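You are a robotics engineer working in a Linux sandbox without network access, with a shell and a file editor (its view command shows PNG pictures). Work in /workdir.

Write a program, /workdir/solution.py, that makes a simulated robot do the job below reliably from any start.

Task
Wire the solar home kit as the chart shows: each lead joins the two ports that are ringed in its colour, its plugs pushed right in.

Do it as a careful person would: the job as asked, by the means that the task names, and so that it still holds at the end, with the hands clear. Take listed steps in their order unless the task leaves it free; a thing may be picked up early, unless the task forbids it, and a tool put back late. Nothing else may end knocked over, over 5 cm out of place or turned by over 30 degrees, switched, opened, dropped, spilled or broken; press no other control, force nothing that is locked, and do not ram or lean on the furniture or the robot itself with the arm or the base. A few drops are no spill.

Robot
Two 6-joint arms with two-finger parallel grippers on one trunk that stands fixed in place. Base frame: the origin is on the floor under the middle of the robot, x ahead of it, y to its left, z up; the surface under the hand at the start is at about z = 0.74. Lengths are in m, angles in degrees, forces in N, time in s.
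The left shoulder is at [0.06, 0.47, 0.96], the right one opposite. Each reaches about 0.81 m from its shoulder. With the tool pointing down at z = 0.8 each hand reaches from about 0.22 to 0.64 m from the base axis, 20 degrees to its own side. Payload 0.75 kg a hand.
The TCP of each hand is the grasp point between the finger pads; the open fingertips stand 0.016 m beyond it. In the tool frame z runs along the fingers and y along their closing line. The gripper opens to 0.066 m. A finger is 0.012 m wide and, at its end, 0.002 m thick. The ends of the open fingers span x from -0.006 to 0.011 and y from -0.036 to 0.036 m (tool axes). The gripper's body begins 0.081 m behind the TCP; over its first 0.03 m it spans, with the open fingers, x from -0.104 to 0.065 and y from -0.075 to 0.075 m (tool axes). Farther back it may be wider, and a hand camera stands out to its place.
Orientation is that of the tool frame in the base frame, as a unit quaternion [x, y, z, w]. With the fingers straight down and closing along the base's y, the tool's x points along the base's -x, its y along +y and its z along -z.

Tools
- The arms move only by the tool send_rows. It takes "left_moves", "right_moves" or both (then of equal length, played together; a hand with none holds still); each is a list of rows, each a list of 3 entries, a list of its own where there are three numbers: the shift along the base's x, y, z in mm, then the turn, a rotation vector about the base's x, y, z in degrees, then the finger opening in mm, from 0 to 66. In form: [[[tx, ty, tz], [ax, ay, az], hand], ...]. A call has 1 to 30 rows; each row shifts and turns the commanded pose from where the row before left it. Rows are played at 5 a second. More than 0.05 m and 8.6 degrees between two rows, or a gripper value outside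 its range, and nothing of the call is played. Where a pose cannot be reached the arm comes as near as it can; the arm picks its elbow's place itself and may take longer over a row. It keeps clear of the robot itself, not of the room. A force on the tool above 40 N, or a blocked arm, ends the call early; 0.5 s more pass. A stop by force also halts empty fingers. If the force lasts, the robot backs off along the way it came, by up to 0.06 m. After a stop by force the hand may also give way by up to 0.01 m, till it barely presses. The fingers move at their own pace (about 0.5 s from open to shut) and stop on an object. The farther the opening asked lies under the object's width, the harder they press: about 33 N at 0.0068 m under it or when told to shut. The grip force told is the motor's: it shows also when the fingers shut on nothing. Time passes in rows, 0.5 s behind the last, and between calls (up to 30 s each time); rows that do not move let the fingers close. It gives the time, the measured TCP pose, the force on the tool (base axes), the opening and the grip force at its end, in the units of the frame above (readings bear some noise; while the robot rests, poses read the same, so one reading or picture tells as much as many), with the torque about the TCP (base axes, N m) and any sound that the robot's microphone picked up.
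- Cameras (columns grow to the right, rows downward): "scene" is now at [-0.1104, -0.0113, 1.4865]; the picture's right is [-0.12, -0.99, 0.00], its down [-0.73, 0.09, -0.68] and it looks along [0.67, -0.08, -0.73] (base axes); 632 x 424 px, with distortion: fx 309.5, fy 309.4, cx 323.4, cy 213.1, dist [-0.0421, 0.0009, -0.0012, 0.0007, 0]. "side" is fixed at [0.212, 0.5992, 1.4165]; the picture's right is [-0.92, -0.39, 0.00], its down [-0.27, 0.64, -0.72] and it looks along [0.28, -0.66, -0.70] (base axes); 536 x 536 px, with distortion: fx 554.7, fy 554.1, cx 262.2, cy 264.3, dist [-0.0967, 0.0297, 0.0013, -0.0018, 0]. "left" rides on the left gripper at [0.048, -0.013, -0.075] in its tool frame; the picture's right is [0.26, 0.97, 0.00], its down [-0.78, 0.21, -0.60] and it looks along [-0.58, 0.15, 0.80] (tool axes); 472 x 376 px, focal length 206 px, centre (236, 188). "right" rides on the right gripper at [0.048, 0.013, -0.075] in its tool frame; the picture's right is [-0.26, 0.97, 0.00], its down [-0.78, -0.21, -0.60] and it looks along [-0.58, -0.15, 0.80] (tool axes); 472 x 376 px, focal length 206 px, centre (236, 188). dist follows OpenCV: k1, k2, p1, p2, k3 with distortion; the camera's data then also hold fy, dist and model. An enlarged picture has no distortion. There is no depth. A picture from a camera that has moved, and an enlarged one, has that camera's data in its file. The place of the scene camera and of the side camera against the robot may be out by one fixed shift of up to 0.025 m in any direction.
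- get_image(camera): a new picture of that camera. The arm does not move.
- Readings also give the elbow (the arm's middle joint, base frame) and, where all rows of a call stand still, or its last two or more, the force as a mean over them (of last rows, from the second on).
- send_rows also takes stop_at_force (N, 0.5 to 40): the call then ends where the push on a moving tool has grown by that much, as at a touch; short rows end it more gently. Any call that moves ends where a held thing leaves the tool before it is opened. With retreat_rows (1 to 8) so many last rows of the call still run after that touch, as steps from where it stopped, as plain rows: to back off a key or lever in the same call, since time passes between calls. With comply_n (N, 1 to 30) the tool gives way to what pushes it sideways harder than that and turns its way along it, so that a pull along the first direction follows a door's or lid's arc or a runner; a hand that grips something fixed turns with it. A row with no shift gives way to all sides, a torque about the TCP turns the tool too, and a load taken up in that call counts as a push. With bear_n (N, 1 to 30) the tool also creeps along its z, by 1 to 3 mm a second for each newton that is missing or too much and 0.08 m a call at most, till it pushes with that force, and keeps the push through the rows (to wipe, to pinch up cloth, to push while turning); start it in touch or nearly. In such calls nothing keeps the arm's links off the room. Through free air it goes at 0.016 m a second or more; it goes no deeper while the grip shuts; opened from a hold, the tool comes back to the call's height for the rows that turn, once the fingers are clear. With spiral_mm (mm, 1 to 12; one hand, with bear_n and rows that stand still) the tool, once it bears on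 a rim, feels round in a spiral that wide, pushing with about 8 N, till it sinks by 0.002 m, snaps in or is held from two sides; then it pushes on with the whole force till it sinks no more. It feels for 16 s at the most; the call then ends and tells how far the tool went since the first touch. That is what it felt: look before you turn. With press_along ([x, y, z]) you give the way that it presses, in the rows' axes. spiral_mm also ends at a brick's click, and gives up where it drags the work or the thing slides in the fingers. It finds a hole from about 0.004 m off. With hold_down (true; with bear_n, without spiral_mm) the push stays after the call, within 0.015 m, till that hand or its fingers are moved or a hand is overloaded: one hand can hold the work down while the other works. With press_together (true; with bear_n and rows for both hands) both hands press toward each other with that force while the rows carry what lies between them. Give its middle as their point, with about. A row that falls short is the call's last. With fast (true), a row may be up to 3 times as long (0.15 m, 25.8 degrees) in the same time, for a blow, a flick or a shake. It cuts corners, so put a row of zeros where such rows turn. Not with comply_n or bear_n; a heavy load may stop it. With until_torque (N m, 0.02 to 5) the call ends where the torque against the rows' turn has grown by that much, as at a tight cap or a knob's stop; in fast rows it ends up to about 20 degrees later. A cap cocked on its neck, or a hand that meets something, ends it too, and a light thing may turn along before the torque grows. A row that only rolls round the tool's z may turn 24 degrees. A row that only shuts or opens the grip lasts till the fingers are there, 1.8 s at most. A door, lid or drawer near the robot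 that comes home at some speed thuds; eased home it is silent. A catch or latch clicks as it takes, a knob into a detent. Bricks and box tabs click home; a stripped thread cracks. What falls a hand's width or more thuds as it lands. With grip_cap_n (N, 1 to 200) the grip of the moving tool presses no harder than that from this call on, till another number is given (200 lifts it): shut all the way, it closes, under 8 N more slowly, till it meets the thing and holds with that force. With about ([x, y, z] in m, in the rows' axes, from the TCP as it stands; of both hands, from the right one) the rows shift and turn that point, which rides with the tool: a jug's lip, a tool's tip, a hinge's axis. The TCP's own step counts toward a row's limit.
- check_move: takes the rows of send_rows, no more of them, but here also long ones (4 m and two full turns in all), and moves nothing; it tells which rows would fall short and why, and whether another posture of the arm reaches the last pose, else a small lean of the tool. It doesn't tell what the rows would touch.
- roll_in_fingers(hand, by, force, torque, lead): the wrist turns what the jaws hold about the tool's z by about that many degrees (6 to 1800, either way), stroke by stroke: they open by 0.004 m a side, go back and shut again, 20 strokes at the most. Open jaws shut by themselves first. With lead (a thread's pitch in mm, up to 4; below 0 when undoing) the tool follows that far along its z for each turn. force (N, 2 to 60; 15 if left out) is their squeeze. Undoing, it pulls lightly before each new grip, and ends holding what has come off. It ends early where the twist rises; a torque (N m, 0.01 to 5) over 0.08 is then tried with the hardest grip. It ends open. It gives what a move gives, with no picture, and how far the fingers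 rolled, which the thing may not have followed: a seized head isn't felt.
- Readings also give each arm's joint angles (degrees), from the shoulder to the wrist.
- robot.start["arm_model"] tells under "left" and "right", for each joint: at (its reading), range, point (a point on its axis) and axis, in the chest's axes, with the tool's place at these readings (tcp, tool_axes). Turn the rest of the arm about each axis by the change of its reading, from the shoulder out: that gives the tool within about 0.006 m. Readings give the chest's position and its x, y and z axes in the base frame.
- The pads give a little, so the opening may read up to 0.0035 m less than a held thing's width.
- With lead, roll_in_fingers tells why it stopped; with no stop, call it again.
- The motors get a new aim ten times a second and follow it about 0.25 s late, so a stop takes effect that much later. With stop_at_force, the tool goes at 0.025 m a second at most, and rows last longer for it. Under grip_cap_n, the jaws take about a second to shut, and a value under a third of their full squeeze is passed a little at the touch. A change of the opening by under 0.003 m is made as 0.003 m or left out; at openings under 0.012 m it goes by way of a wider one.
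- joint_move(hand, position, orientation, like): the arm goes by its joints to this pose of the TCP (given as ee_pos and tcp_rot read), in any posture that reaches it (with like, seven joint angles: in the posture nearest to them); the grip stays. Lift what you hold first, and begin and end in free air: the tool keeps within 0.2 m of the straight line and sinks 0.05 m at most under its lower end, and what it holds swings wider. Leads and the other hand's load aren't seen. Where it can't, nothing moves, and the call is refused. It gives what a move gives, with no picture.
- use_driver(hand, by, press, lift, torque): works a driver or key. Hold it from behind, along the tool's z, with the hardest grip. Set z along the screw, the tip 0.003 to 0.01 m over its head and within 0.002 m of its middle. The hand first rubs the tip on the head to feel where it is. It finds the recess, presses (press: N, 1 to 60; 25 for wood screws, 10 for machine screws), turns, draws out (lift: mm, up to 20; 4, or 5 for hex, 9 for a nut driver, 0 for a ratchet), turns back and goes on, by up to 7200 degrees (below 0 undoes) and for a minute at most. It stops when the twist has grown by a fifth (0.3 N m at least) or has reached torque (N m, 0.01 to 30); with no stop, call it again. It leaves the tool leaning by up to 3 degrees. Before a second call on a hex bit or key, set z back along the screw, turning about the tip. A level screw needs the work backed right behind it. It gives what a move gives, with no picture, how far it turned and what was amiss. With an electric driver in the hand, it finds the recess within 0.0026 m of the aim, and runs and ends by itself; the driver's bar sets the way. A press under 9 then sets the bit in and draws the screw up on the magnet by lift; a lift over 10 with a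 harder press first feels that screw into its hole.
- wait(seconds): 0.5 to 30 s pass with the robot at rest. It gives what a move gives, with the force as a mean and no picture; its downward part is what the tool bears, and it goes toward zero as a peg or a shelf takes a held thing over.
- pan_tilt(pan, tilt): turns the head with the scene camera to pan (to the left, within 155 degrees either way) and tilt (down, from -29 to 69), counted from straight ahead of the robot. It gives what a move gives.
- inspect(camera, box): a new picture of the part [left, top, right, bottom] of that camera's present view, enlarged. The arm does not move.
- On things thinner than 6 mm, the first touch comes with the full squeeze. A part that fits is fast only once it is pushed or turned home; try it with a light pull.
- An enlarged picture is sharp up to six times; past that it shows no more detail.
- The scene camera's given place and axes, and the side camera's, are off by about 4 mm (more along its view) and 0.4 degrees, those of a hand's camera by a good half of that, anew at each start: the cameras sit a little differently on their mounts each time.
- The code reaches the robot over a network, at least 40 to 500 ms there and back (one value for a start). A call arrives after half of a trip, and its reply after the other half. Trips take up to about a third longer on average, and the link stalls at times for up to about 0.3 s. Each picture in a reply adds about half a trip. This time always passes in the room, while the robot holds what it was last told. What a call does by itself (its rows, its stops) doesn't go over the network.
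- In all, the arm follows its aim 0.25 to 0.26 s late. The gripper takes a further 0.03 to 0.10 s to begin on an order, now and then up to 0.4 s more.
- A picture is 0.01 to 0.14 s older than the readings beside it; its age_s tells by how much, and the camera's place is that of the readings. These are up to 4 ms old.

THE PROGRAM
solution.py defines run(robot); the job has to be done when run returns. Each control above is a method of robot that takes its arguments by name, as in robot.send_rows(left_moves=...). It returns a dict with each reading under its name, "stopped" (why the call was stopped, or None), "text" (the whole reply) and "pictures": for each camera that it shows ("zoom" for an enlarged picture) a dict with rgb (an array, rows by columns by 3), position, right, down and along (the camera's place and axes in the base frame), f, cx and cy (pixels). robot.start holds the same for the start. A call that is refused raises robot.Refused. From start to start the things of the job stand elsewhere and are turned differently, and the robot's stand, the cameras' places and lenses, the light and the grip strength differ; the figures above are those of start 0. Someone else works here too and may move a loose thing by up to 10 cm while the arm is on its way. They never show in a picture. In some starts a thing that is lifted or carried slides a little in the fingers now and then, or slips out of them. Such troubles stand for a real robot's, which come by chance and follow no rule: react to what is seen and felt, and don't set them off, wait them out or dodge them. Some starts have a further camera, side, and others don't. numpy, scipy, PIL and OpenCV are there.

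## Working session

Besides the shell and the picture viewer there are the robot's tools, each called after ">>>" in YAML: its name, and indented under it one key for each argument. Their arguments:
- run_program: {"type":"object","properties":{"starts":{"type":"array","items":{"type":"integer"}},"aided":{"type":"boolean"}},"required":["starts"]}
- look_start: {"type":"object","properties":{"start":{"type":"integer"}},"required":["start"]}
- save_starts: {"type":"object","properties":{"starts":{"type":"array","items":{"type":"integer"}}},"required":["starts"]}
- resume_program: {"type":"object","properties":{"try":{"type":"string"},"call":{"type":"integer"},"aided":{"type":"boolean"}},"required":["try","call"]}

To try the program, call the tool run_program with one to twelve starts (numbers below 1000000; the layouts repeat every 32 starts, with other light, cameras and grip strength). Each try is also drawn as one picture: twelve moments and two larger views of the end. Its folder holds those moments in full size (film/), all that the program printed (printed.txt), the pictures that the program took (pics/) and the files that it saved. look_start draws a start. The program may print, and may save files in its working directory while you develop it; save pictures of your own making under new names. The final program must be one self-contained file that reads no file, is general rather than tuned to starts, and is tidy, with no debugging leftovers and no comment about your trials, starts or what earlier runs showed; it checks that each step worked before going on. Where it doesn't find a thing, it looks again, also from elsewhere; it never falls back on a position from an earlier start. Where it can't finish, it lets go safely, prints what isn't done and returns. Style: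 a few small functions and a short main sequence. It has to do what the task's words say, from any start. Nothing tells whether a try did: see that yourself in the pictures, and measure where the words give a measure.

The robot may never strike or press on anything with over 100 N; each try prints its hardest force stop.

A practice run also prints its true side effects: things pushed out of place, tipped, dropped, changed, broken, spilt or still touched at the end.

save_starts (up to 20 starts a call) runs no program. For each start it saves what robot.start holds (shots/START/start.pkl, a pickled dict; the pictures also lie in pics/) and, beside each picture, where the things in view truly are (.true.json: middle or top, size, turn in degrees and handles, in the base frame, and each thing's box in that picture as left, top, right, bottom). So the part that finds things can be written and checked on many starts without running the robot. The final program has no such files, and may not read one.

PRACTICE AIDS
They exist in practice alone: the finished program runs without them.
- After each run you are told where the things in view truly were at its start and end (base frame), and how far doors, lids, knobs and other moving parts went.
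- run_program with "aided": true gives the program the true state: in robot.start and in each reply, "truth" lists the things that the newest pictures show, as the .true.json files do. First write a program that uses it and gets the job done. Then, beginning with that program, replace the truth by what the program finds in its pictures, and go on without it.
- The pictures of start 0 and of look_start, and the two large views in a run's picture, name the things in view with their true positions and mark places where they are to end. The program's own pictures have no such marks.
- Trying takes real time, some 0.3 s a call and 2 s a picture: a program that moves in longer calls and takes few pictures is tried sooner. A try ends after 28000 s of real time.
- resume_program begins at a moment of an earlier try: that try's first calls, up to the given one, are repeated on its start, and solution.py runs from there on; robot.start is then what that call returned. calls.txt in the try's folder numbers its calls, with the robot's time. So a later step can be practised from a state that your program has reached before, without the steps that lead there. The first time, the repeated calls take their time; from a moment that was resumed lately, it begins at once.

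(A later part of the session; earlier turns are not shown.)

```bash
cd /workdir && cat core.py
```

```text
from collections import namedtuple
from itertools import islice, product

import cv2
import numpy as np
from numpy.linalg import inv, norm
from scipy.ndimage import map_coordinates
from scipy.optimize import least_squares
from scipy.spatial.transform import Rotation

MM = 0.001
COLOURS = ("yellow", "red", "blue", "green", "white")
TABLE = 0.74
PORT_Z = TABLE + 30.7 * MM
LYING_Z = TABLE + 6 * MM
PITCH = 33 * MM
RING = (10 * MM, 13.1 * MM)
BODY, PIN, HEIGHT, CORNER = 28 * MM, 10 * MM, 12 * MM, 3 * MM
RELIEF = (4.2 * MM, 2.7 * MM)
TONGUE = np.array([21, 5.5, 2.25]) * MM
ROUND = np.linspace(0, 2 * np.pi, 40, endpoint=False) + 0.05
CELLS = np.moveaxis(np.mgrid[150:700, -600:600, 0:1], 0, -1)[:, :, 0] * MM
WIDTH = {colour: (16 if colour == "white" else 13) * MM for colour in COLOURS}


# ---------------------------------------------------------------- geometry

def frame(pos=(0, 0, 0), yaw=0, pitch=0, roll=0):
    pose = np.eye(4)
    pose[:3, :3] = Rotation.from_euler("ZYX", [yaw, pitch, roll], degrees=True).as_matrix()
    pose[:3, 3] = pos
    return pose


NOSE = frame((BODY / 2 + PIN, 0, 0))


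def screw(motion):
    pose = np.eye(4)
    pose[:3, :3] = cv2.Rodrigues(np.array(motion[3:], float))[0]
    pose[:3, 3] = motion[:3]
    return pose


def unscrew(pose):
    return np.r_[pose[:3, 3], Rotation.from_matrix(pose[:3, :3]).as_rotvec()]


def gap(pose, goal):
    """Shift and turn (base axes) that lead from pose to goal."""
    return np.r_[goal[:3, 3] - pose[:3, 3], Rotation.from_matrix(goal[:3, :3] @ pose[:3, :3].T).as_rotvec()]


def apply(pose, points):
    return points @ pose[:3, :3].T + pose[:3, 3]


def unit(vectors):
    return vectors / norm(vectors, axis=-1, keepdims=True)


def heading(pose):
    return np.degrees(np.arctan2(pose[1, 0], pose[0, 0]))


def level(pose):
    return frame(pose[:3, 3], heading(pose))


def distance(pose, other):
    return norm(pose[:3, 3] - other[:3, 3])


def raised(pose, height):
    return frame((0, 0, height)) @ pose


# ---------------------------------------------------------------- outlines
# An outline is a list of (colour, points, normals) in the thing's own frame, as seen from an eye.

def edge(eye, start, end, outward, count):
    points = np.linspace(start, end, count)
    normals = unit(np.cross(np.subtract(end, start), points - eye))
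    return points, normals * np.sign(normals @ outward)[:, None]


def joined(colour, edges):
    return colour, np.concatenate([e[0] for e in edges]), np.concatenate([e[1] for e in edges])


def plug_outline(colour, on_side=False):
    """The rounded body, less what its strain relief hides, and the strain relief."""
    core = np.array([BODY, HEIGHT, WIDTH[colour]] if on_side else [BODY, WIDTH[colour], HEIGHT]) / 2 - CORNER

    def outline(eye):
        edges = []
        for i, j, k in ((0, 1, 2), (1, 2, 0), (2, 0, 1)):
            for a, b in ((1, 1), (1, -1), (-1, 1), (-1, -1)):
                if (eye[j] * a > core[j]) != (eye[k] * b > core[k]):
                    side = np.eye(3)[j] * a + np.eye(3)[k] * b
                    half = np.eye(3)[i] * core[i]
                    points, normals = edge(eye, side * core - half, side * core + half, side, 24 if i == 0 else 12)
                    edges.append((points + CORNER * normals, normals))
        first = unit(np.cross([1, 0, 0], eye))
        normals = np.c_[np.cos(ROUND), np.sin(ROUND)] @ [first, np.cross(unit(eye), first)]
        rays = unit(np.sign(normals) * core - eye)
        normals = unit(normals - rays * (rays * normals).sum(1, keepdims=True))
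        edges.append((np.sign(normals) * core + CORNER * normals, normals))
        _, points, normals = joined(colour, edges)
        hidden = (normals[:, 0] < -0.4) & (abs(points @ first) < RELIEF[0] + 0.5 * MM)
        edges = [(points[~hidden], normals[~hidden])]
        for side in (first, -first):
            start, end = [[-BODY / 2 - back * MM, 0, 0] + side * np.interp(back, (0, 10), RELIEF) for back in (5, 9)]
            edges.append(edge(eye, start, end, side, 6))
        if colour == "white" and eye[0] < 0 and not on_side:
            edges.append(edge(eye, TONGUE * [1, -1, 1], TONGUE, [1, 0, 0], 12))
        return [joined(colour, edges)]
    return outline


def ring_outline(places):
    """Rings in the plane x = 0; places maps each colour to its y."""
    radial = np.c_[0 * ROUND, np.cos(ROUND), np.sin(ROUND)]

    def outline(eye):
        parts = []
        for colour, y in places.items():
            edges = []
            for radius, sign in zip(RING, (-1, 1)):
                points = radial * radius + [0, y, 0]
                normals = unit(np.cross(np.cross([1, 0, 0], radial), points - eye))
                edges.append((points, normals * sign * np.sign((normals * radial).sum(1))[:, None]))
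            parts.append(joined("flat " + colour, edges))
        return parts
    return outline


def finger_outline(opening):
    def outline(eye):
        edges = []
        for s in (-1, 1):
            rear, front = np.array([[4.85 * MM, s * opening / 2, 0], [-4.85 * MM, s * opening / 2, 0]])
            outer = rear + [0, s * 1.8 * MM, 0]
            edges += [edge(eye, rear, front, [0, -s, 0], 20),
                      edge(eye, outer, outer + np.array([1.9, s * 4.7, -10]) * MM, [1, 0, 0], 20),
                      edge(eye, front, front + np.array([-2, 0, -10]) * MM, [0, -s, 0], 20)]
        return [joined("black", edges)]
    return outline


BOX_PLACES = {colour: (2 - k) * PITCH for k, colour in enumerate(COLOURS)}


# ---------------------------------------------------------------- pictures

def camera_pose(picture):
    pose = frame(picture["position"])
    pose[:3, :3] = Rotation.from_matrix(np.c_[picture["right"], picture["down"], picture["along"]]).as_matrix()
    return pose


def likeness(rgb, paint):
    """A map that steps up by about one from the background to that paint. Shade counts only for "flat" paints."""
    colour, flat = paint.split()[-1], paint.startswith("flat")
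    r, g, b = cv2.GaussianBlur(rgb.astype(np.float32), (0, 0), 0.8).transpose(2, 0, 1)
    top = np.maximum(np.maximum(r, g), b)
    if colour == "white":
        least, warmth = np.minimum(np.minimum(r, g), b), np.log((r + 20) / (b + 20))
        return least / 120 if flat else 0.9 * np.log(least + 20) + 3 * np.minimum(warmth - np.median(warmth), 0.1)
    if colour == "black":
        return -np.log(top + 20)
    excess = {"red": lambda: (r - g - 2 * np.maximum(0, g - b)) / 0.55,
              "blue": lambda: (b - (np.maximum(r, g) + r) / 2) / 0.45,
              "green": lambda: (g - np.maximum(r, b)) / 0.4,
              "yellow": lambda: (np.minimum(r, g) - b - 3 * np.maximum(0, 0.78 * r - g)) / 0.55}[colour]()
    return np.maximum(excess / (120 if flat else top + 40), 0)


class View:
    """An undistorted picture with the pose of its camera."""

    def __init__(self, picture, pose):
        self.rgb, self.f, self.pose = picture["rgb"], picture["f"], pose
        self.centre = np.array([picture["cx"], picture["cy"]]) - 0.5
        self.maps = {}

    def project(self, points):
        seen = apply(inv(self.pose), points)
        return seen[..., :2] / seen[..., 2:] * self.f + self.centre

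    def sample(self, colour, points):
        if colour not in self.maps:
            self.maps[colour] = likeness(self.rgb, colour)
        pixels = self.project(points)
        return map_coordinates(self.maps[colour], [pixels[..., 1], pixels[..., 0]], order=1, cval=np.nan)

    def eye(self, pose):
        return apply(inv(pose), self.pose[:3, 3])

    def contrast(self, colour, points, offsets):
        return np.nan_to_num(self.sample(colour, points - offsets) - self.sample(colour, points + offsets))

    def search(self, outline, poses, shifts, blur=1.5 * MM):
        """Of all poses with all shifts (base axes), the one whose outline shows best, and its score."""
        best = (-np.inf, None)
        for pose in poses:
            steps = [self.contrast(colour, apply(pose, points[::2]) + shifts[:, None],
                                   normals[::2] @ pose[:3, :3].T * blur)
                     for colour, points, normals in outline(self.eye(pose))]
            scores = np.clip(np.concatenate(steps, 1) / 0.4, -1, 1).mean(1)
            if scores.max() > best[0]:
                best = (scores.max(), frame(shifts[scores.argmax()]) @ pose)
        return best[1], best[0]

    def across(self, pose, reach, step):
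        """A grid of shifts at right angles to the line of sight."""
        ray = unit(pose[:3, 3] - self.pose[:3, 3])
        first = unit(np.cross(ray, self.pose[:3, 0]))
        return grid(reach, step)[:, :2] @ np.array([first, np.cross(ray, first)])

    def edges(self, part, pose, reach, pixel):
        """How far the picture's edges lie from the outline's points along their normals; NaN where none is."""
        colour, points, normals = part
        steps = np.arange(-reach - pixel, reach + 1.01 * pixel, pixel / 2)
        normals = (normals @ pose[:3, :3].T)[:, None]
        drop = self.contrast(colour, apply(pose, points)[:, None] + normals * steps[:, None],
                             normals * max(1.2 * pixel, 0.25 * MM))
        before, middle, after = drop[:, :-2], drop[:, 1:-1], drop[:, 2:]
        peaks = (middle >= before) & (middle > after) & (middle > 0.1)
        merit = peaks * np.sqrt(abs(middle)) * (1 - 0.5 * (steps[1:-1] / steps[-1]) ** 2)
        at = np.arange(len(points)), merit.argmax(1)
        fine = pixel / 4 * (after - before)[at] / np.maximum((2 * middle - before - after)[at], 1e-6)
        return np.where(peaks[at], steps[1:-1][at[1]] + fine, np.nan)

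    def fit(self, outline, pose, sigma, reaches=(2, 1.5, 1, 0.7, 0.5), prior=None):
        """Draws the outline onto the picture's edges. Gives the pose and the share of the outline that is seen.

        sigma tells how far the pose may lie from the prior: three shifts in mm, three turns in degrees, own axes.
        """
        prior, swell = pose if prior is None else prior, 0
        pixel = norm(self.eye(pose)) / self.f
        firmness = np.diag(np.r_[np.multiply(sigma[:3], MM), np.radians(sigma[3:]), pixel / 4] ** -2)
        for reach in np.multiply(reaches, MM):
            parts = [(colour, points + swell * normals, normals) for colour, points, normals in outline(self.eye(pose))]
            offsets = np.concatenate([self.edges(part, pose, reach, pixel) for part in parts])
            found = np.isfinite(offsets)
            slopes = np.concatenate([np.c_[n, np.cross(p, n), np.ones(len(p))] for _, p, n in parts])[found]
            pull, motion = firmness @ np.r_[unscrew(inv(pose) @ prior), -swell], np.zeros(7)
            for width in np.array([1, 0.7, 0.5, 0.35, 0.25]) * reach + pixel / 4:
                misses = offsets[found] - slopes @ motion
                weighted = slopes.T / ((1 + (misses / width) ** 2) * (0.3 * MM + pixel / 2)) ** 2
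                motion = np.linalg.solve(weighted @ slopes + firmness, weighted @ offsets[found] + pull)
            self.last = (pose, parts, offsets, found, abs(misses) < 0.25 * MM + pixel / 2, swell)
            pose, swell = pose @ screw(motion[:6]), swell + motion[6]
        return pose, np.sum(abs(misses) < 0.25 * MM + pixel / 2) / len(offsets)


def grid(reach, step):
    ticks = np.arange(-round(reach / step), round(reach / step) + 1) * step
    return np.array([(x, y, 0) for x in ticks for y in ticks])


def stitch(tiles):
    """One picture from enlarged pictures of the same camera."""
    f = tiles[0]["f"]
    corners = np.array([(np.array([[0, 0], t["rgb"].shape[1::-1]]) - [t["cx"], t["cy"]]) * f / t["f"] for t in tiles])
    low, high = corners[:, 0].min(0), corners[:, 1].max(0)
    size = tuple((high - low).astype(int))
    rgb = np.zeros((size[1], size[0], 3), np.uint8)
    for tile, corner in zip(tiles, corners):
        scale = f / tile["f"]
        warp = np.c_[np.eye(2) * scale, corner[0] - low + (scale - 1) / 2]
        cv2.warpAffine(tile["rgb"], warp, size, rgb, borderMode=cv2.BORDER_TRANSPARENT)
    return dict(tiles[0], rgb=rgb, cx=-low[0], cy=-low[1])


def plan_view(view, colour, z):
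    """The colour's map on a level plane, one cell to a millimetre, and the cells' places."""
    places = CELLS + [0, 0, z]
    values = view.sample(colour, places).astype(np.float32)
    return np.nan_to_num(values - np.nanmedian(values)), places


def read_plan(values, points):
    return map_coordinates(values, np.moveaxis((points - CELLS[0, 0])[..., :2] / MM, -1, 0), order=0)


def find_cord(view, colour):
    """The cells of the plan where that colour shows."""
    values = plan_view(view, colour, LYING_Z)[0]
    levels = np.clip(100 + 100 * values, 0, 255).astype(np.uint8)
    return cv2.subtract(levels, cv2.medianBlur(levels, 51)) > 33


def summits(values, places, floor, count):
    tops = (values == cv2.dilate(values, np.ones((21, 21)))) & (values > floor)
    return places[tops][np.argsort(-values[tops])[:count]]


def disc(size):
    return cv2.getStructuringElement(cv2.MORPH_ELLIPSE, (size, size))


def find_rings(view, colour):
    values, places = plan_view(view, "flat " + colour, PORT_Z)
    hollows = cv2.GaussianBlur(cv2.morphologyEx(values, cv2.MORPH_BLACKHAT, disc(23)), (0, 0), 4)
    outline, rings = ring_outline({colour: 0}), []
    for place in summits(hollows, places, 0.15, 25):
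        pose, score = view.search(outline, [frame(place, yaw) for yaw in range(-60, 61, 15)], grid(4 * MM, MM))
        if score > 0.35:
            pose, seen = view.fit(outline, pose, (5, 5, 0.01, 0.01, 0.01, 15))
            if seen > 0.65 and all(distance(pose, other) > 0.02 for _, other in rings):
                rings.append((seen + score, pose))
    return [pose for _, pose in sorted(rings, key=lambda ring: -ring[0])[:2]]


def find_plugs(view, colour, allowed):
    """The plugs of that colour that lie on the table, best seen first."""
    values, places = plan_view(view, colour, LYING_Z)
    blobs = cv2.morphologyEx(cv2.morphologyEx(values, cv2.MORPH_TOPHAT, disc(31)), cv2.MORPH_OPEN, disc(7))
    outline, plugs = plug_outline(colour), []
    for place in summits(cv2.GaussianBlur(blobs, (0, 0), 5) * allowed(places), places, 0.12, 12):
        pose, score = view.search(outline, [frame(place, yaw) for yaw in range(0, 360, 10)], grid(6 * MM, 1.5 * MM))
        if score > 0.4:
            pose, seen = view.fit(outline, pose, (5, 5, 0.01, 3, 3, 10))
            if seen > 0.4 and all(distance(pose, other) > 0.012 for _, other in plugs):
                plugs.append((seen + score, pose))
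    return [pose for _, pose in sorted(plugs, key=lambda plug: -plug[0])]


def find_inserted(view, colour, port):
    """The pose of the plug that sticks in that port, or None."""
    homes = [port @ frame((-BODY / 2, 0, 0), roll=roll) for roll in range(-30, 31, 15)]
    pose, score = view.search(plug_outline(colour), homes, np.arange(-10, 2)[:, None] * MM * port[:3, 0])
    return view.fit(plug_outline(colour), pose, (5, 1, 0.01, 10, 1, 2))[0] if score > 0.55 else None
```

```bash
cd /workdir && cat arm.py
```

```text
from core import *


# ---------------------------------------------------------------- arms

JOINTS = [0, 1, 3, 4, 5, 6]
LOWEST = np.array([-168, -98, 22, -168, 14, -168])
HIGHEST = np.array([168, 66, 170, 168, 118, 168])
PLAY = np.array([0.11, 0.85, 0.3, 0.12, 0.12, 0.1])
STIFFNESS = np.array([70, 260, 350, 58, 122, 16])
BENT = np.array([50, 30, 70, 0, 80, 0])
TIP = frame((1 * MM, 0, 16 * MM))
CUBE = np.array(list(product(range(-12, 13), repeat=3)))


class Trouble(Exception):
    """A step has not worked."""


def pointing(tilt):
    """The fingers' orientation when they point down and, by tilt, along x."""
    return frame(pitch=180 - tilt)


class Hand:
    """One arm. Its poses are those of the point between the fingertips, in the scene camera's world."""

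    def __init__(self, robot, side):
        model, chest = robot.start["arm_model"][side], np.array(robot.start["chest position"])
        self.robot, self.side, self.reply = robot, side, robot.start
        self.outward = 1 if side == "left" else -1
        self.zero = np.array(model["at"])[JOINTS]
        self.pivots, self.axes = np.array(model["point"])[JOINTS] + chest, unit(np.array(model["axis"])[JOINTS])
        self.home = frame(model["tcp"] + chest)
        self.home[:3, :3] = Rotation.from_matrix(np.transpose(model["tool_axes"])).as_matrix()
        self.errors, self.lag, self.drift = np.zeros(9), np.zeros(6), np.zeros(6)
        self.aim, self.opening = self.joints, 66
        self.lens = robot.start["pictures"][side]
        self.mount = inv(self.tip(self.joints)) @ camera_pose(self.lens)

    def read(self, name):
        return self.reply[f"{self.side}_{name}"]

    @property
    def joints(self):
        return np.array(self.read("joint angles"))[JOINTS]

    @property
    def pose(self):
        return self.tip(self.joints)

    def chain(self, joints):
        """The tool's pose by the arm's model, with the pivots and axes of the joints."""
        pose, pivots, axes = np.eye(4), [], []
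        for pivot, axis, angle in zip(self.pivots, self.axes, np.radians(joints - self.zero)):
            pivots.append(apply(pose, pivot))
            axes.append(pose[:3, :3] @ axis)
            turn = screw(np.r_[0, 0, 0, axis * angle])
            turn[:3, 3] = pivot - apply(turn, pivot)
            pose = pose @ turn
        return pose @ self.home, np.array(pivots), np.array(axes)

    def tip(self, joints):
        pose = self.chain(joints + self.errors[:6])[0] @ TIP
        pose[:3, 3] += self.errors[6:] * MM
        return pose

    def solve(self, goal, joints=BENT):
        """The joint angles that reach the goal within their limits, or None."""
        tool = frame(-self.errors[6:] * MM) @ goal @ inv(TIP)
        joints = joints + self.errors[:6]
        for _ in range(40):
            pose, pivots, axes = self.chain(joints)
            miss = gap(pose, tool)
            if abs(miss).max() < 1e-5:
                joints = joints - self.errors[:6]
                if joints[4] < 0:
                    joints = joints * [1, 1, 1, 1, -1, 1] + [0, 0, 0, 180, -2 * self.errors[4], 180]
                joints = (joints + 180) % 360 - 180
                return joints if ((LOWEST < joints) & (joints < HIGHEST)).all() else None
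            slopes = np.c_[np.cross(axes, pose[:3, 3] - pivots), axes]
            step = np.degrees(np.linalg.solve(slopes @ slopes.T + 1e-6 * np.eye(6), slopes @ miss))
            joints = joints + step * min(1, 30 / abs(step).max())
        return None

    def reaches(self, goal):
        return self.solve(goal) is not None

    def route(self, goal, stride):
        """Joint angles along a straight line to the goal, the turn being shared out evenly over the joints."""
        start, end = self.joints, self.solve(goal)
        if end is None:
            raise Trouble(f"the {self.side} hand does not reach its goal")
        line = self.pose[:3, 3], goal[:3, 3]
        count = int(max(norm(line[1] - line[0]) / stride, norm(end - start) / 8)) + 1
        for share in np.arange(1, count + 1) / count:
            even = start + share * (end - start)
            pose = self.tip(even)
            pose[:3, 3] = line[0] + share * (line[1] - line[0])
            straight = self.solve(pose, even)
            yield straight if straight is not None and abs(straight - even).max() < 40 else even

    def send(self, aims, **options):
        rows = []
        for aim in aims:
            step = gap(self.chain(self.aim)[0], self.chain(aim)[0])
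            parts = int(max(norm(step[:3]) / 0.045, np.degrees(norm(step[3:])) / 8)) + 1
            rows += [[list(step[:3] / MM / parts), list(np.degrees(step[3:]) / parts), self.opening]] * parts
            self.aim = aim
        for first in range(0, len(rows), 30):
            self.reply = self.robot.send_rows(**{f"{self.side}_moves": rows[first:first + 30]}, **options)
            if self.reply["stopped"]:
                log("STOP", self.reply["stopped"])
                self.aim = self.joints
                return False
        return True

    def move(self, goal, stride=0.03):
        """Goes to the goal, leading each joint by its lag and by its friction in the way that it turns."""
        aims, before = [], self.joints
        for joints in self.route(goal, stride):
            self.drift = np.where(abs(joints - before) > 0.04, np.sign(joints - before), self.drift)
            aims.append(joints + self.lag + self.drift * PLAY)
            before = joints
        if not self.send(aims + aims[-1:]):
            raise Trouble(self.reply["stopped"])
        self.lag = self.aim - self.joints - self.drift * PLAY

    def slopes(self, point):
        """The shift and turn at that point for one degree of each joint."""
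        _, pivots, axes = self.chain(self.joints + self.errors[:6])
        return np.radians(np.c_[np.cross(axes, point - self.errors[6:] * MM - pivots), axes])

    def nudge(self, point, shift):
        """Shifts that point a little, allowing for friction. The aim keeps its turn: small turns come out coarse."""
        before, slopes, best = self.joints, self.slopes(point), shift
        for size in (1.5 * MM, 0.15 * MM):
            orders = best + size * CUBE
            pulls = self.aim + orders @ inv(slopes)[:3] - self.lag - before
            turns = pulls - np.clip(pulls, -PLAY, PLAY)
            k = np.argmin(norm(turns @ slopes[:, :3] - shift, axis=1) + 0.04 * norm(orders - shift, axis=1))
            best = orders[k]
        if not self.send([self.aim + best @ inv(slopes)[:3]] * 2):
            raise Trouble(self.reply["stopped"])
        self.drift = np.sign(np.where(abs(self.joints - before) > 0.15, self.joints - before, turns[k]))
        self.lag = np.where(self.drift, self.aim - self.joints - self.drift * PLAY, self.lag)
        log("    nudge want", shift * 1e3, "cmd", best * 1e3, "miss", ((self.joints - before) @ slopes[:, :3] - shift) * 1e3, "dq", np.round(turns[k], 1), self.joints - before)

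    def bend(self, point, force):
        """How far the soft joints must be led for the hand to push with that force at that point."""
        return np.degrees(np.degrees(self.slopes(point)[:, :3]) @ force / STIFFNESS)

    def relax(self):
        """Stops pressing on whatever the hand touches."""
        self.drift = np.zeros(6)
        self.send([self.joints + self.lag] * 2)

    def grip(self, opening):
        self.opening = opening
        self.send([self.aim] * 3)

    def look(self, point, radius):
        """An enlarged view of all that lies within radius of the point."""
        camera = self.pose @ self.mount
        return View(enlarge(self.robot, self.side, self.lens, apply(inv(camera), point), radius), camera)


def park(hand):
    hand.move(frame((0.22, 0.52 * hand.outward, 1.0)) @ pointing(0), 0.04)


def enlarge(robot, camera, lens, point, radius):
    """An enlarged picture round a point that is given in the camera's own axes."""
    size = np.array(lens["rgb"].shape[1::-1])
    half = size / 2 * np.clip(2 * radius * lens["f"] / point[2] / size[1], 1 / 6, 1)
    middle = np.clip(point[:2] / point[2] * lens["f"] + [lens["cx"], lens["cy"]], half, size - half)
    box = [round(edge) for edge in np.r_[middle - half, middle + half]]
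    return robot.inspect(camera=camera, box=box)["pictures"]["zoom"]


def find_fingers(hand):
    """Measures where the camera sits against the fingertips."""
    tip, outline = hand.pose, finger_outline(hand.read("opening"))
    view = hand.look(tip[:3, 3], 0.032)
    found = view.search(outline, [tip], view.across(tip, 9 * MM, 0.7 * MM), MM)[0]
    found, seen = view.fit(outline, found, (3, 3, 3, 0.3, 0.3, 0.3), prior=tip)
    note(view, "fingers", seen=seen, at=unscrew(inv(tip) @ found))
    return seen, inv(found) @ view.pose


def sight_box(hand, box):
    """The pose of the hand's camera, as the power box's rings tell it, or None."""
    view, outline = hand.look(box[:3, 3], 0.11), ring_outline(BOX_PLACES)
    found = view.search(ring_outline({"blue": 0}), [box], view.across(box, 0.06, 2 * MM))[0]
    ray = unit(found[:3, 3] - view.pose[:3, 3])
    rolled = [found @ screw(np.r_[0, 0, 0, ray @ found[:3, :3] * roll]) for roll in np.radians(np.arange(-9, 10, 1.5))]
    found = view.search(outline, rolled, np.arange(-0.04, 0.04, 4 * MM)[:, None] * ray)[0]
    found, seen = view.fit(outline, found, (30, 30, 30, 10, 10, 10), (3, 3, 2, 2, 1.5, 1, 0.7))
    note(view, "box", seen=seen, at=gap(box, found))
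    return box @ inv(found) @ view.pose if seen > 0.55 else None


def calibrate(hand, box):
    """Finds the camera's mount and the errors of the joints' readings from views of the power box."""
    sightings, mounts = [], []

    def misses(errors):
        hand.errors = errors
        gaps = np.array([gap(hand.tip(joints), camera @ inv(hand.mount)) for joints, camera in sightings])
        return np.r_[np.ravel(gaps * np.repeat([1 / MM, 170], 3)), errors * np.repeat([0.5, 0.1, 0.5], [6, 2, 1])]

    hand.opening = 44
    for yaw, tilt, lean in ((15, 35, 10), (40, 40, 0), (-30, 45, 10), (10, 20, 20), (-10, 55, 15), (0, 30, -15),
                            (50, 20, 15), (25, 50, 25), (60, 45, -10)):
        goal = box @ frame((-0.02, 0, 0), -yaw * hand.outward, 0, lean * hand.outward) @ pointing(tilt) @ frame((0, 0, -0.12))
        if len(sightings) < 5 and hand.reaches(goal):
            hand.move(goal)
            mounts += [find_fingers(hand)]
            hand.mount = max(mounts, key=lambda mount: mount[0])[1]
            camera = sight_box(hand, box)
            if camera is not None:
                sightings.append((hand.joints, camera))
                hand.errors = least_squares(misses, hand.errors, loss="soft_l1", f_scale=2).x
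    log("errors", hand.errors, abs(misses(hand.errors)[:-9]).max())
    park(hand)
    if len(sightings) < 3:
        raise Trouble(f"the {hand.side} hand's camera does not see the power box")
```

```bash
cd /workdir && cat job.py
```

```text
from core import *
from arm import *


# ---------------------------------------------------------------- the scene

# Blocks behind each device's port, in mm: front, back, half width, height.
BLOCKS = {"box": [(0, 60, 89, 61), (95, 300, 900, 400)],
          "yellow": [(0, 65, 54, 66), (25, 65, 54, 90)],
          "red": [(0, 50, 47, 64)],
          "blue": [(0, 50, 27, 58), (6, 42, 17, 97)],
          "green": [(0, 50, 27, 58), (6, 42, 17, 97)],
          "white": [(0, 50, 29, 58)]}
PLUG_BLOCKS = [(-28, 0, 7, 37), (-55, -28, 2, 33)]
DECK_X, DECK_Z = 0.16, 0.9
# Places on the table, well in from its edges, in the power box's frame.
PLACES = np.array(list(product(range(-185, -100, 10), range(-310, 450, 10), [(LYING_Z - PORT_Z) / MM]))) * MM
ELBOW_ROOM = np.array(list(product(range(-24, 17), range(-14, 15), [0]))) * MM


def photograph(robot):
    """A sharp picture of the whole table top from the head."""
    lens = robot.get_image(camera="scene")["pictures"]["scene"]
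    middle = apply(inv(camera_pose(lens)), np.array([0.4, 0, TABLE]))
    step = np.array(lens["rgb"].shape[1::-1]) / 1450 * middle[2]
    tiles = [enlarge(robot, "scene", lens, middle + np.r_[step * [i, j] * 0.96, 0], step[1] / 2)
             for i in (-1, 0, 1) for j in (-0.5, 0.5)]
    picture = stitch(tiles)
    return View(picture, camera_pose(picture))


class Kit:
    """The kit as the head camera sees it. A port goes by (colour, 1 for left or -1 for right); its x points inward."""

    def __init__(self, robot, pan):
        self.robot, self.hands, self.history, self.failures = robot, [], [], []
        robot.pan_tilt(pan=pan, tilt=52)
        view = photograph(robot)
        rings = {colour: find_rings(view, colour) for colour in COLOURS}
        if any(len(pair) < 2 for pair in rings.values()):
            raise Trouble("not all the ports are seen")
        middle = min(rings["blue"], key=lambda blue: min(distance(blue, red) for red in rings["red"]))
        box, seen = view.fit(ring_outline(BOX_PLACES), middle, (30, 30, 30, 0.4, 0.4, 10), (3, 3, 2, 1.5, 1, 0.7, 0.5))
        if seen < 0.5:
            raise Trouble("the power box is not seen")
        view.pose = self.camera = raised(view.pose, PORT_Z - box[2, 3])
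        self.box = frame(np.r_[box[:2, 3], PORT_Z], heading(box))
        self.ports, self.devices = {}, {"box": self.box}
        for colour in COLOURS:
            inner = self.box @ frame((0, BOX_PLACES[colour], 0))
            outer = self.devices[colour] = max(find_rings(view, colour), key=lambda ring: distance(ring, inner))
            self.ports[colour, 1], self.ports[colour, -1] = sorted((inner, outer), key=lambda port: -port[1, 3])
        self.inserted, self.seated, self.loose, self.cords, self.others = {}, set(), {}, {}, {}
        log("box", self.box[:3, 3] * 1e3)

    def survey(self):
        """Looks which ports have their plugs right in, and how the other plugs and the cords lie."""
        view = photograph(self.robot)
        view.pose = self.camera
        found = {key: find_inserted(view, key[0], port) for key, port in self.ports.items()}
        self.inserted = {key: plug for key, plug in found.items() if plug is not None}
        self.seated = {key for key, plug in self.inserted.items() if distance(plug, self.ports[key]) < BODY / 2 + 2 * MM}
        self.cords = {colour: find_cord(view, colour) for colour in COLOURS}
        self.others = {colour: sum(self.cords.values()) > self.cords[colour] for colour in COLOURS}
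        self.loose = {colour: [] for colour in COLOURS}
        log("in", *["%s%d:%.1f" % (k[0][0], k[1], (inv(self.ports[k]) @ p)[0, 3] * 1e3 + 14) for k, p in self.inserted.items()])
        self.spot_plugs(view)
        note(view, "scene")

    def spot_plugs(self, view):
        for colour, plugs in self.loose.items():
            known = [plug for key, plug in self.inserted.items() if key[0] == colour]
            for plug in find_plugs(view, colour, self.in_front) if len(known + plugs) < 2 else ():
                rays = [unit(other[:3, 3] - view.pose[:3, 3]) for other in known + plugs]
                if len(rays) < 2 and all(norm(np.cross(plug[:3, 3] - view.pose[:3, 3], ray)) > 0.015 for ray in rays):
                    plugs.append(plug)
        log("loose", *["%s:%d,%d,%d,c%.1f" % (c[0], p[0, 3] * 1e3, p[1, 3] * 1e3, heading(p), self.clutter(c, p)) for c, l in self.loose.items() for p in l])

    def in_front(self, points):
        return np.all([apply(inv(device), points)[..., 0] < 0 for device in self.devices.values()], 0)

    def room(self, points):
        """How far each point is from the devices, the seated plugs, the chart and the robot's deck."""
        distances = [norm(np.maximum(points[..., ::2] - [DECK_X, DECK_Z], 0), axis=-1)]
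        things = [(self.devices[name], blocks) for name, blocks in BLOCKS.items()]
        for pose, blocks in things + [(self.ports[key], PLUG_BLOCKS) for key in self.seated]:
            x, y, _ = np.moveaxis(apply(inv(pose), points), -1, 0)
            for front, back, half, height in np.multiply(blocks, MM):
                beyond = np.array([np.maximum(front - x, x - back), abs(y) - half, points[..., 2] - TABLE - height])
                distances.append(norm(np.maximum(beyond, 0), axis=0) + np.minimum(beyond.max(0), 0))
        return np.min(distances, 0)

    def clutter(self, colour, plug):
        """How much other leads are in the way at that plug; a cord across it counts about 4."""
        return 40 * read_plan(self.others[colour], apply(plug, ELBOW_ROOM)).mean()

    def on_top(self, colour):
        """Whether the lead shows unbroken from one loose plug to the other."""
        pieces = cv2.connectedComponents(self.cords[colour].astype(np.uint8), connectivity=4)[1]
        ends = [set(read_plan(pieces, apply(plug, grid(3 * MM, MM) + [8 * MM, 0, 0]))) for plug in self.loose[colour]]
        return len(ends) == 2 and bool(ends[0] & ends[1] - {0})

    def anchors(self, colour):
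        return [port for key, port in self.ports.items() if key[0] == colour and key in self.inserted]

    def undone(self, colours=COLOURS):
        return [key for key in self.ports if key[0] in colours and key not in self.seated]


def look_about(kit):
    """Looks with the hands' cameras for the plugs that the head camera has missed."""
    for hand in kit.hands:
        for y in (0.3, 0.08):
            spot = np.array([kit.box[0, 3] - 0.13, y * hand.outward, TABLE])
            hand.move(frame(spot + [-0.12, 0, 0.18]) @ pointing(0), 0.04)
            kit.spot_plugs(hand.look(spot, 0.14))
        park(hand)


# ---------------------------------------------------------------- planning

# A job takes a plug along a way of poses to a port, or else to a spot on the table.
# The fingers are tilted along the plug and lean across it.
Job = namedtuple("Job", "cost colour plug hand tilt lean port end_lean hoisted way", defaults=(None, 0, False, ()))
# The poses of a held plug that let the hanging one down on the origin and lay the cord out along x.
LAYING = [frame((x, 0, z), pitch=pitch)
          for x, z, pitch in ((0.03, 0.39, -40), (0.05, 0.34, -40), (0.17, 0.28, -30), (0.25, 0.17, -15))]


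def hand_points(opening):
    """Points on the fingers, the rail, the camera and the housing, in the fingertips' frame."""
    rows = [(5 + 0.33 * up, opening / 2 + min(2 + 0.47 * up, 25), up) for up in (0, 10, 20, 30, 45, 60, 80)]
    fingers = [(x * i, y * j, -up) for x, y, up in rows for i in (-1, 1) for j in (-1, 0, 1)]
    rail = product((-25, 25), np.linspace(-75, 75, 7), (-97, -127))
    camera = product((40, 65), (-25, 25), (-80, -105))
    housing = product((-104, -60, 30), (-25, 25), (-115, -165))
    return np.array([*fingers, *rail, *camera, *housing]) * MM


def grasp(tilt, lean=0):
    """The fingertips' pose in the frame of a plug."""
    return frame((2 * MM, 0, -3 * MM), roll=lean) @ pointing(tilt)


def ajar(colour):
    """The opening that leaves a little room on either side of a plug, in mm."""
    return WIDTH[colour] / MM + 9


def strain(kit, hand, colour, poses):
    """How near these poses bring the arm to its limits and the hand to other things; infinite if too near."""
    room = kit.room(np.array([apply(pose, hand_points(ajar(colour))) for pose in poses])).min()
    if room < 2 * MM:
        return np.inf
    joints = [BENT]
    for pose in poses:
        joints.append(hand.solve(pose, joints[-1]))
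        if joints[-1] is None:
            return np.inf
    slack = np.minimum(joints[1:] - LOWEST, HIGHEST - joints[1:]).min()
    return max(0, 10 - slack) / 3 + max(0, 10 - room / MM) / 4


def best_lean(most, cost):
    best = (np.inf, 0)
    for lean in sorted(range(-most, most + 1, 8), key=abs):
        if abs(lean) / 8 < best[0]:
            best = min(best, (abs(lean) / 8 + cost(lean), lean))
    return best


def ways_to_take(kit, colour, plug):
    def at_plug(lean):
        hold = level(plug) @ grasp(tilt, lean)
        return strain(kit, hand, colour, [hold, hold @ frame((0, 0, -0.05)), raised(hold, 0.05)])

    for tilt, hand in product((20, 30, 40, 10, 0, -15, -30), kit.hands):
        cost, lean = best_lean(24, at_plug)
        cost += abs(tilt - 24) / 10 + kit.clutter(colour, plug)
        cost += sum(2 + 2 * (job.tilt == tilt) for job in kit.failures if distance(job.plug, plug) < 0.015)
        if cost < np.inf:
            yield Job(cost, colour, plug, hand, tilt, lean)


def to_port(kit, job, key):
    """The job, ending at that port."""
    def at_port(lean):
        hold = port @ frame((-BODY / 2, 0, 0), roll=lean) @ grasp(job.tilt)
        poses = [hold, hold @ frame((0, 0, -0.04)), frame(port[:3, :3] @ [-0.05, 0, 0.03]) @ hold]
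        return strain(kit, job.hand, job.colour, poses)

    port = kit.ports[key]
    cost, lean = best_lean(0 if job.colour == "white" else 24, at_port) if job.tilt > 0 else (np.inf, 0)
    return job._replace(cost=job.cost + cost, port=port, end_lean=lean)


def first_ends(kit, takes, key):
    """The jobs that begin a lead at that port: hoisting it clear or, if no plugged cord lies on it, dragging it."""
    def backward(point):
        return 12 * max(0, -apply(inv(job.plug), point)[0])

    colour, side = key
    for job in (to_port(kit, take, key) for take in takes):
        landing = job.port[:3, 3] + [-0.17, 0.28 * job.hand.outward, 0]
        detour = 15 * abs(landing[1] - kit.ports[colour, -side][1, 3])
        yield job._replace(cost=job.cost + backward(landing) + detour + (10 if colour == "white" else 3), hoisted=True)
        rest = [take for take in takes if take.plug is not job.plug]
        if (kit.on_top(colour) or not kit.inserted) and all((take.plug - job.plug)[1, 3] * side < 0 for take in rest):
            yield job._replace(cost=job.cost + backward(job.port[:3, 3]) + 1.5 * min([8] + [take.cost for take in rest]))


def jobs_for(kit, colour):
    """All ways to get on with that lead."""
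    takes = [take for plug in kit.loose[colour] for take in ways_to_take(kit, colour, plug)]
    yield from (take._replace(cost=take.cost + (7 if kit.anchors(colour) else 20)) for take in takes)
    for key in kit.undone([colour]):
        if key in kit.inserted:
            yield from (to_port(kit, take, key) for take in ways_to_take(kit, colour, kit.inserted[key]))
        elif kit.anchors(colour):
            yield from (to_port(kit, take, key) for take in takes)
        else:
            yield from first_ends(kit, takes, key)


def facing(start, end):
    """The level pose at start that points toward end."""
    return frame(start, np.degrees(np.arctan2(*(end - start)[1::-1])))


def laying_ways(kit, job):
    """Ways to lay a hoisted lead out toward its port, with their costs."""
    for place in apply(kit.box, PLACES):
        reach = norm((job.port[:3, 3] - place)[:2])
        if 0.28 < reach < 0.36 and (place[1] - job.port[1, 3]) * job.hand.outward > 0:
            foot = facing(place, job.port[:3, 3])
            clutter = np.mean([kit.clutter(job.colour, foot @ frame((x, 0, 0), 180)) for x in (0, 0.03)])
            yield clutter / 2 + 30 * (0.36 - reach) + 10 * abs(kit.box[0, 3] - place[0] - 0.165), [foot @ step for step in LAYING]


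def parking_ways(kit, job):
    """Ways to lay the plug down between the arms, clear of other leads, its cord trailing, with their costs."""
    ends = [apply(port, np.array([-0.05, 0, 0])) for port in kit.anchors(job.colour)]
    ends += [plug[:3, 3] for plug in kit.loose[job.colour] if plug is not job.plug] + [job.plug[:3, 3]]
    for place, swerve in product(apply(kit.box, PLACES[::3]), (0, -45, 45)):
        if 0.1 < norm(place - ends[0]) < 0.25 and norm(place - job.plug[:3, 3]) > 0.04:
            spot = frame(place, heading(facing(ends[0], place)) + swerve, roll=job.end_lean)
            cost = kit.clutter(job.colour, level(spot)) + 10 * abs(place[1]) + abs(swerve) / 45
            yield cost, [raised(spot, 0.05), raised(spot, 3 * MM)]


def leads_on(kit, colour, spot):
    """Whether a hand can take a plug from that spot to its port."""
    takes = ways_to_take(kit, colour, spot)
    return any(to_port(kit, take, key).cost < 4 + kit.clutter(colour, spot) for take in takes for key in kit.undone([colour]))


def with_way(kit, job):
    """The job with the best way that its hand can go, or None."""
    if job.port is not None and not job.hoisted:
        return job
    ways = sorted((laying_ways if job.hoisted else parking_ways)(kit, job), key=lambda way: way[0])
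    handy = (way for _, way in ways if strain(kit, job.hand, job.colour, [pose @ grasp(job.tilt) for pose in way]) < 3)
    for way in islice(handy, 30):
        if job.hoisted or leads_on(kit, job.colour, level(way[-1])):
            log("  way", (inv(kit.box) @ way[0])[:2, 3] * 1e3, round(heading(way[0])))
            return job._replace(way=way)
    return None


def first_feasible(kit, jobs):
    return next(filter(None, (with_way(kit, job) for job in jobs)), None)


def choose(kit):
    """The next job: a lead that is begun comes first, then the one that lies nearest to the devices."""
    def rank(colour):
        begun = kit.anchors(colour) or kit.history[-1:] == [colour]
        depth = 0 if begun else np.mean([kit.box[0, 3] - plug[0, 3] for plug in kit.loose[colour]] or 1)
        return depth + 0.1 * (kit.history.count(colour) // 6)

    colours = sorted((colour for colour in COLOURS if kit.history.count(colour) < 12), key=rank)
    jobs = (job for colour in colours for job in sorted(jobs_for(kit, colour), key=lambda job: job.cost))
    return first_feasible(kit, (job for job in jobs if job.cost < 40))


# ---------------------------------------------------------------- handling

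class Load:
    """A plug in the fingers."""

    def __init__(self, hand, colour, held):
        self.hand, self.colour, self.held = hand, colour, held

    @property
    def on_side(self):
        return self.hand.read("opening") < WIDTH[self.colour] - 1.65 * MM

    @property
    def pose(self):
        return self.hand.pose @ self.held

    def reaches(self, goal):
        return self.hand.reaches(goal @ inv(self.held))

    def move(self, goal, stride):
        self.hand.move(goal @ inv(self.held), stride)

    def sight(self):
        """Looks how the plug sits in the fingers. Gives the view."""
        guess, outline = self.pose, plug_outline(self.colour, self.on_side)
        view = self.hand.look(apply(guess, np.array([0.012, 0, 0])), 0.036)
        pitched = [guess @ frame(pitch=pitch) for pitch in range(-18, 19, 3)]
        found, score = view.search(outline, pitched, grid(7 * MM, 0.7 * MM)[:, [0, 2, 1]] @ guess[:3, :3].T, 0.7 * MM)
        kept, slid = [view.fit(outline, start, (3, 0.5, 1.5, 0.5, 5, 1), (1.5, 1, 0.7, 0.5, 0.5), guess)
                      for start in (guess, found)]
        found, seen = slid if slid[1] > kept[1] + 0.03 else kept
        note(view, "held", score=score, seen=seen, at=unscrew(inv(guess) @ found))
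        if seen < 0.4:
            raise Trouble(f"the {self.colour} plug is not seen in the fingers")
        self.held = inv(self.hand.pose) @ found
        return view


def sight_plug(hand, colour, guess, reach):
    """The pose of a plug that is not held, as the hand's camera sees it."""
    view = hand.look(guess[:3, 3], reach + 0.03)
    turned = [guess @ frame(yaw=yaw) for yaw in range(-16, 17, 4)]
    found, score = view.search(plug_outline(colour), turned, grid(reach, 1.2 * MM))
    found, seen = max((view.fit(plug_outline(colour, on_side), found, (10, 10, 5, 10, 10, 10))
                       for on_side in (True, False)), key=lambda fit: fit[1])
    note(view, "plug", score=score, seen=seen, at=unscrew(inv(guess) @ found), z=found[2, 3] * 1e3)
    if seen < 0.45:
        raise Trouble(f"the {colour} plug is not where it was")
    return found


def sight_port(view, colour, guess, reach):
    outline = ring_outline({colour: 0})
    found, score = view.search(outline, [guess], view.across(guess, reach, 0.7 * MM), MM)
    found, seen = view.fit(outline, found, (3, 3, 3, 0.01, 0.2, 0.2), (1.5, 1, 0.7, 0.5), guess)
    note(view, "port", score=score, seen=seen, at=unscrew(inv(guess) @ found))
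    return found if seen > 0.2 else guess


def close_in(job):
    """Brings the open fingers over the plug by sight. Gives the plug's pose."""
    hand, plug, hold = job.hand, job.plug, grasp(job.tilt, job.lean)
    hand.opening = ajar(job.colour) + 11
    hover = level(plug) @ hold @ frame((0, 0, -0.05))
    for height in (0.07, 0.035):
        if hand.reaches(raised(hover, height)):
            hand.move(raised(hover, height), 0.04)
            break
    for back, reach in ((0.05, 0.015), (0.027, 0.004), (0.015, 0.004)):
        hand.move(level(plug) @ hold @ frame((0, 0, -back)))
        plug = sight_plug(hand, job.colour, plug, reach)
        hand.opening = ajar(job.colour)
    return plug


def pick(job):
    """Takes the plug and lifts it. If a cord comes between the fingers too, they grip again higher up."""
    hand, plug = job.hand, close_in(job)
    for rise in (0, 2.5, 4.5):
        hold = raised(level(plug) @ grasp(job.tilt, job.lean), (rise + abs(job.lean) / 8) * MM)
        hand.move(hold, 0.006)
        log("  down", fmt(unscrew(inv(hold) @ hand.pose)), hand.read("contact_force"))
        if distance(hand.pose, hold) > 1.5 * MM:
            hand.nudge(hand.pose[:3, 3], gap(hand.pose, hold)[:3])
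            log("  down", fmt(unscrew(inv(hold) @ hand.pose)), hand.read("contact_force"))
        hand.grip(0)
        log("  shut", hand.read("opening"), hand.read("grasp_force"))
        if hand.read("opening") < WIDTH[job.colour] + 1.3 * MM:
            break
        hand.grip(ajar(job.colour))
    if not HEIGHT - 2 * MM < hand.read("opening") < WIDTH[job.colour] + 1.3 * MM:
        hand.grip(ajar(job.colour))
        raise Trouble(f"the fingers have not closed on the {job.colour} plug alone")
    x, _, z = (inv(hand.pose) @ plug)[:3, 3]
    load = Load(hand, job.colour, frame((x, 0, z)) @ inv(pointing(job.tilt)))
    if plug[2, 3] > PORT_Z - 5 * MM:
        load.move(load.pose @ frame((-0.015, 0, 0)), 0.005)
    load.move(raised(load.pose, 0.05), 0.02)
    load.sight()
    return load


def hoist(load):
    """Lifts the plug high, nose up, so that its lead comes out from under the others."""
    for pitch in (-30, -15, 0):
        lifted = raised(load.pose, 0.12) @ frame(pitch=pitch)
        if load.reaches(lifted):
            load.move(lifted, 0.02)
            return


def line_up(load, port, lean, gaps):
    """Brings the pin in front of the hole by sight. Gives the port's pose."""
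    for away in gaps:
        goal, nose = port @ frame((-away * MM, 0, 0), roll=lean), load.pose @ NOSE
        if away > 12 or norm(gap(nose, goal)[3:]) > np.radians(3):
            load.move(goal @ inv(NOSE), 0.01)
        else:
            load.hand.nudge(nose[:3, 3], gap(nose, goal)[:3])
        port = sight_port(load.sight(), load.colour, port, 0.006 if away > 10 else 0.002)
        miss = unscrew(inv(port @ frame(roll=lean)) @ load.pose @ NOSE)
        log("  gap", away, fmt(miss))
        if away < 3 and norm(miss[1:3]) < 0.8 * MM and norm(miss[3:]) < np.radians(3):
            break
    return port


def push(load, port):
    """Pushes along the port's axis, harder and harder, while the hand is kept on it. True when the plug snaps in."""
    hand, nose = load.hand, load.held @ NOSE
    pin = (hand.pose @ nose)[:3, 3]
    hand.nudge(pin, apply(port, np.array([2.5 * MM, 0, 0])) - pin)
    log("  push", 0, fmt(unscrew(inv(port) @ hand.pose @ nose)), hand.read("contact_force"), False)
    lead, snapped = hand.aim - hand.joints, False
    for force in range(3, 33, 3):
        depth = (inv(port) @ hand.pose @ nose)[0, 3]
        here, ahead = [hand.solve(port @ frame((depth + step, 0, 0)) @ inv(nose), hand.joints) for step in (0, MM / 2)]
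        if ahead is None or here is None or (force > 12 and depth < 1.5 * MM) or depth > PIN + 4 * MM:
            break
        lead += 0.6 * (here - hand.joints)
        going = hand.send([ahead + lead + hand.bend((hand.pose @ nose)[:3, 3], port[:3, 0] * force)] * 2)
        snapped = "snap" in hand.reply["text"]
        log("  push", force, fmt(unscrew(inv(port) @ hand.pose @ nose)), hand.read("contact_force"), snapped)
        if snapped or not going:
            break
    hand.relax()
    return snapped or "snap" in hand.reply["text"]


def plug_in(load, port, lean):
    load.move(port @ frame((-0.064, 0, 0.03), roll=lean), 0.02)
    load.sight()
    for first in ((24, 14), (13,), (13,)):
        port = line_up(load, port, lean, first + (8, 4.5, 2.5, 2, 2, 2))
        if push(load, port @ frame(roll=lean)):
            return
    raise Trouble(f"the {load.colour} plug does not go in")


def carry(kit, job):
    """Does the job; but a USB plug that is found on its side is only laid down aslant, so that it falls flat."""
    load = pick(job)
    if job.colour == "white" and load.on_side:
        job = first_feasible(kit, [job._replace(port=None, hoisted=False, end_lean=lean) for lean in (40, -40)])
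        if job is None:
            raise Trouble("there is no room to turn the white plug flat")
    if job.hoisted:
        hoist(load)
    for pose in job.way:
        load.move(pose, 0.018)
    if job.port is not None:
        plug_in(load, job.port, job.end_lean)


def put_down(kit, hand):
    """Takes what is still held away from the devices and down to the table."""
    hand.relax()
    if hand.opening == 0 and hand.read("opening") > 8 * MM and hand.pose[2, 3] > TABLE + 0.015:
        pose, nearest = hand.pose, min(kit.ports.values(), key=lambda port: distance(port, hand.pose))
        if distance(nearest, pose) < 0.07:
            pose = frame(-0.05 * nearest[:3, 0]) @ pose
            hand.move(pose, 0.005)
        hand.move(raised(pose, TABLE + 8 * MM - pose[2, 3]), 0.01)


def let_go(hand, opening):
    """Opens the fingers and draws them back along their own line."""
    if hand.pose[2, 3] < TABLE + 0.12:
        hand.grip(opening)
        for _ in range(2):
            hand.move(hand.pose @ frame((0, 0, -0.02)), 0.01)


def leave(hand):
    """Rises clear of the kit."""
    for back in (0.02, 0.05, 0.1):
        clear = frame((-back, 0, TABLE + 0.14 - hand.pose[2, 3])) @ hand.pose
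        if hand.pose[2, 3] < TABLE + 0.12 and hand.reaches(clear):
            hand.move(clear)


def attempt(robot, step, *arguments):
    """Gives what the step gives, or True, and None if it meets with trouble."""
    try:
        return step(*arguments) or True
    except (Trouble, robot.Refused) as trouble:
        log("TROUBLE", step.__name__, trouble)
        print(trouble)
        return None


def perform(kit, job):
    """Does one job and clears the hand away. True if it has worked."""
    log("JOB", job.colour, job.hand.side, job.tilt, job.lean, "spot" if job.port is None else "port %d %d" % ((inv(kit.box) @ job.port)[1, 3] * 1e3, job.end_lean), "H" * job.hoisted, "c%.1f" % job.cost)
    done = attempt(kit.robot, carry, kit, job)
    if not done:
        attempt(kit.robot, put_down, kit, job.hand)
    attempt(kit.robot, let_go, job.hand, ajar(job.colour))
    attempt(kit.robot, leave, job.hand)
    attempt(kit.robot, park, job.hand)
    return done


def wire(kit):
    while True:
        kit.survey()
        job = choose(kit)
        if kit.undone() and not job:
            attempt(kit.robot, look_about, kit)
            job = choose(kit)
        if not job or len(kit.failures) > 9:
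            return
        kit.history.append(job.colour)
        if not perform(kit, job):
            kit.failures.append(job)


def run(robot):
    hands = [Hand(robot, side) for side in ("left", "right")]
    for hand in hands:
        attempt(robot, park, hand)
    kit = next(filter(None, (attempt(robot, Kit, robot, pan) for pan in (0, 12, -12, 0))), None)
    if kit is None:
        print("Not done: the ports were not found, so no lead is plugged in.")
        return
    kit.hands = [hand for hand in hands if any(attempt(robot, calibrate, hand, kit.box) for _ in range(2))]
    wire(kit)
    for colour, side in kit.undone():
        print(f"Not done: the {'left' if side > 0 else 'right'} {colour} port has no plug right in.")
```

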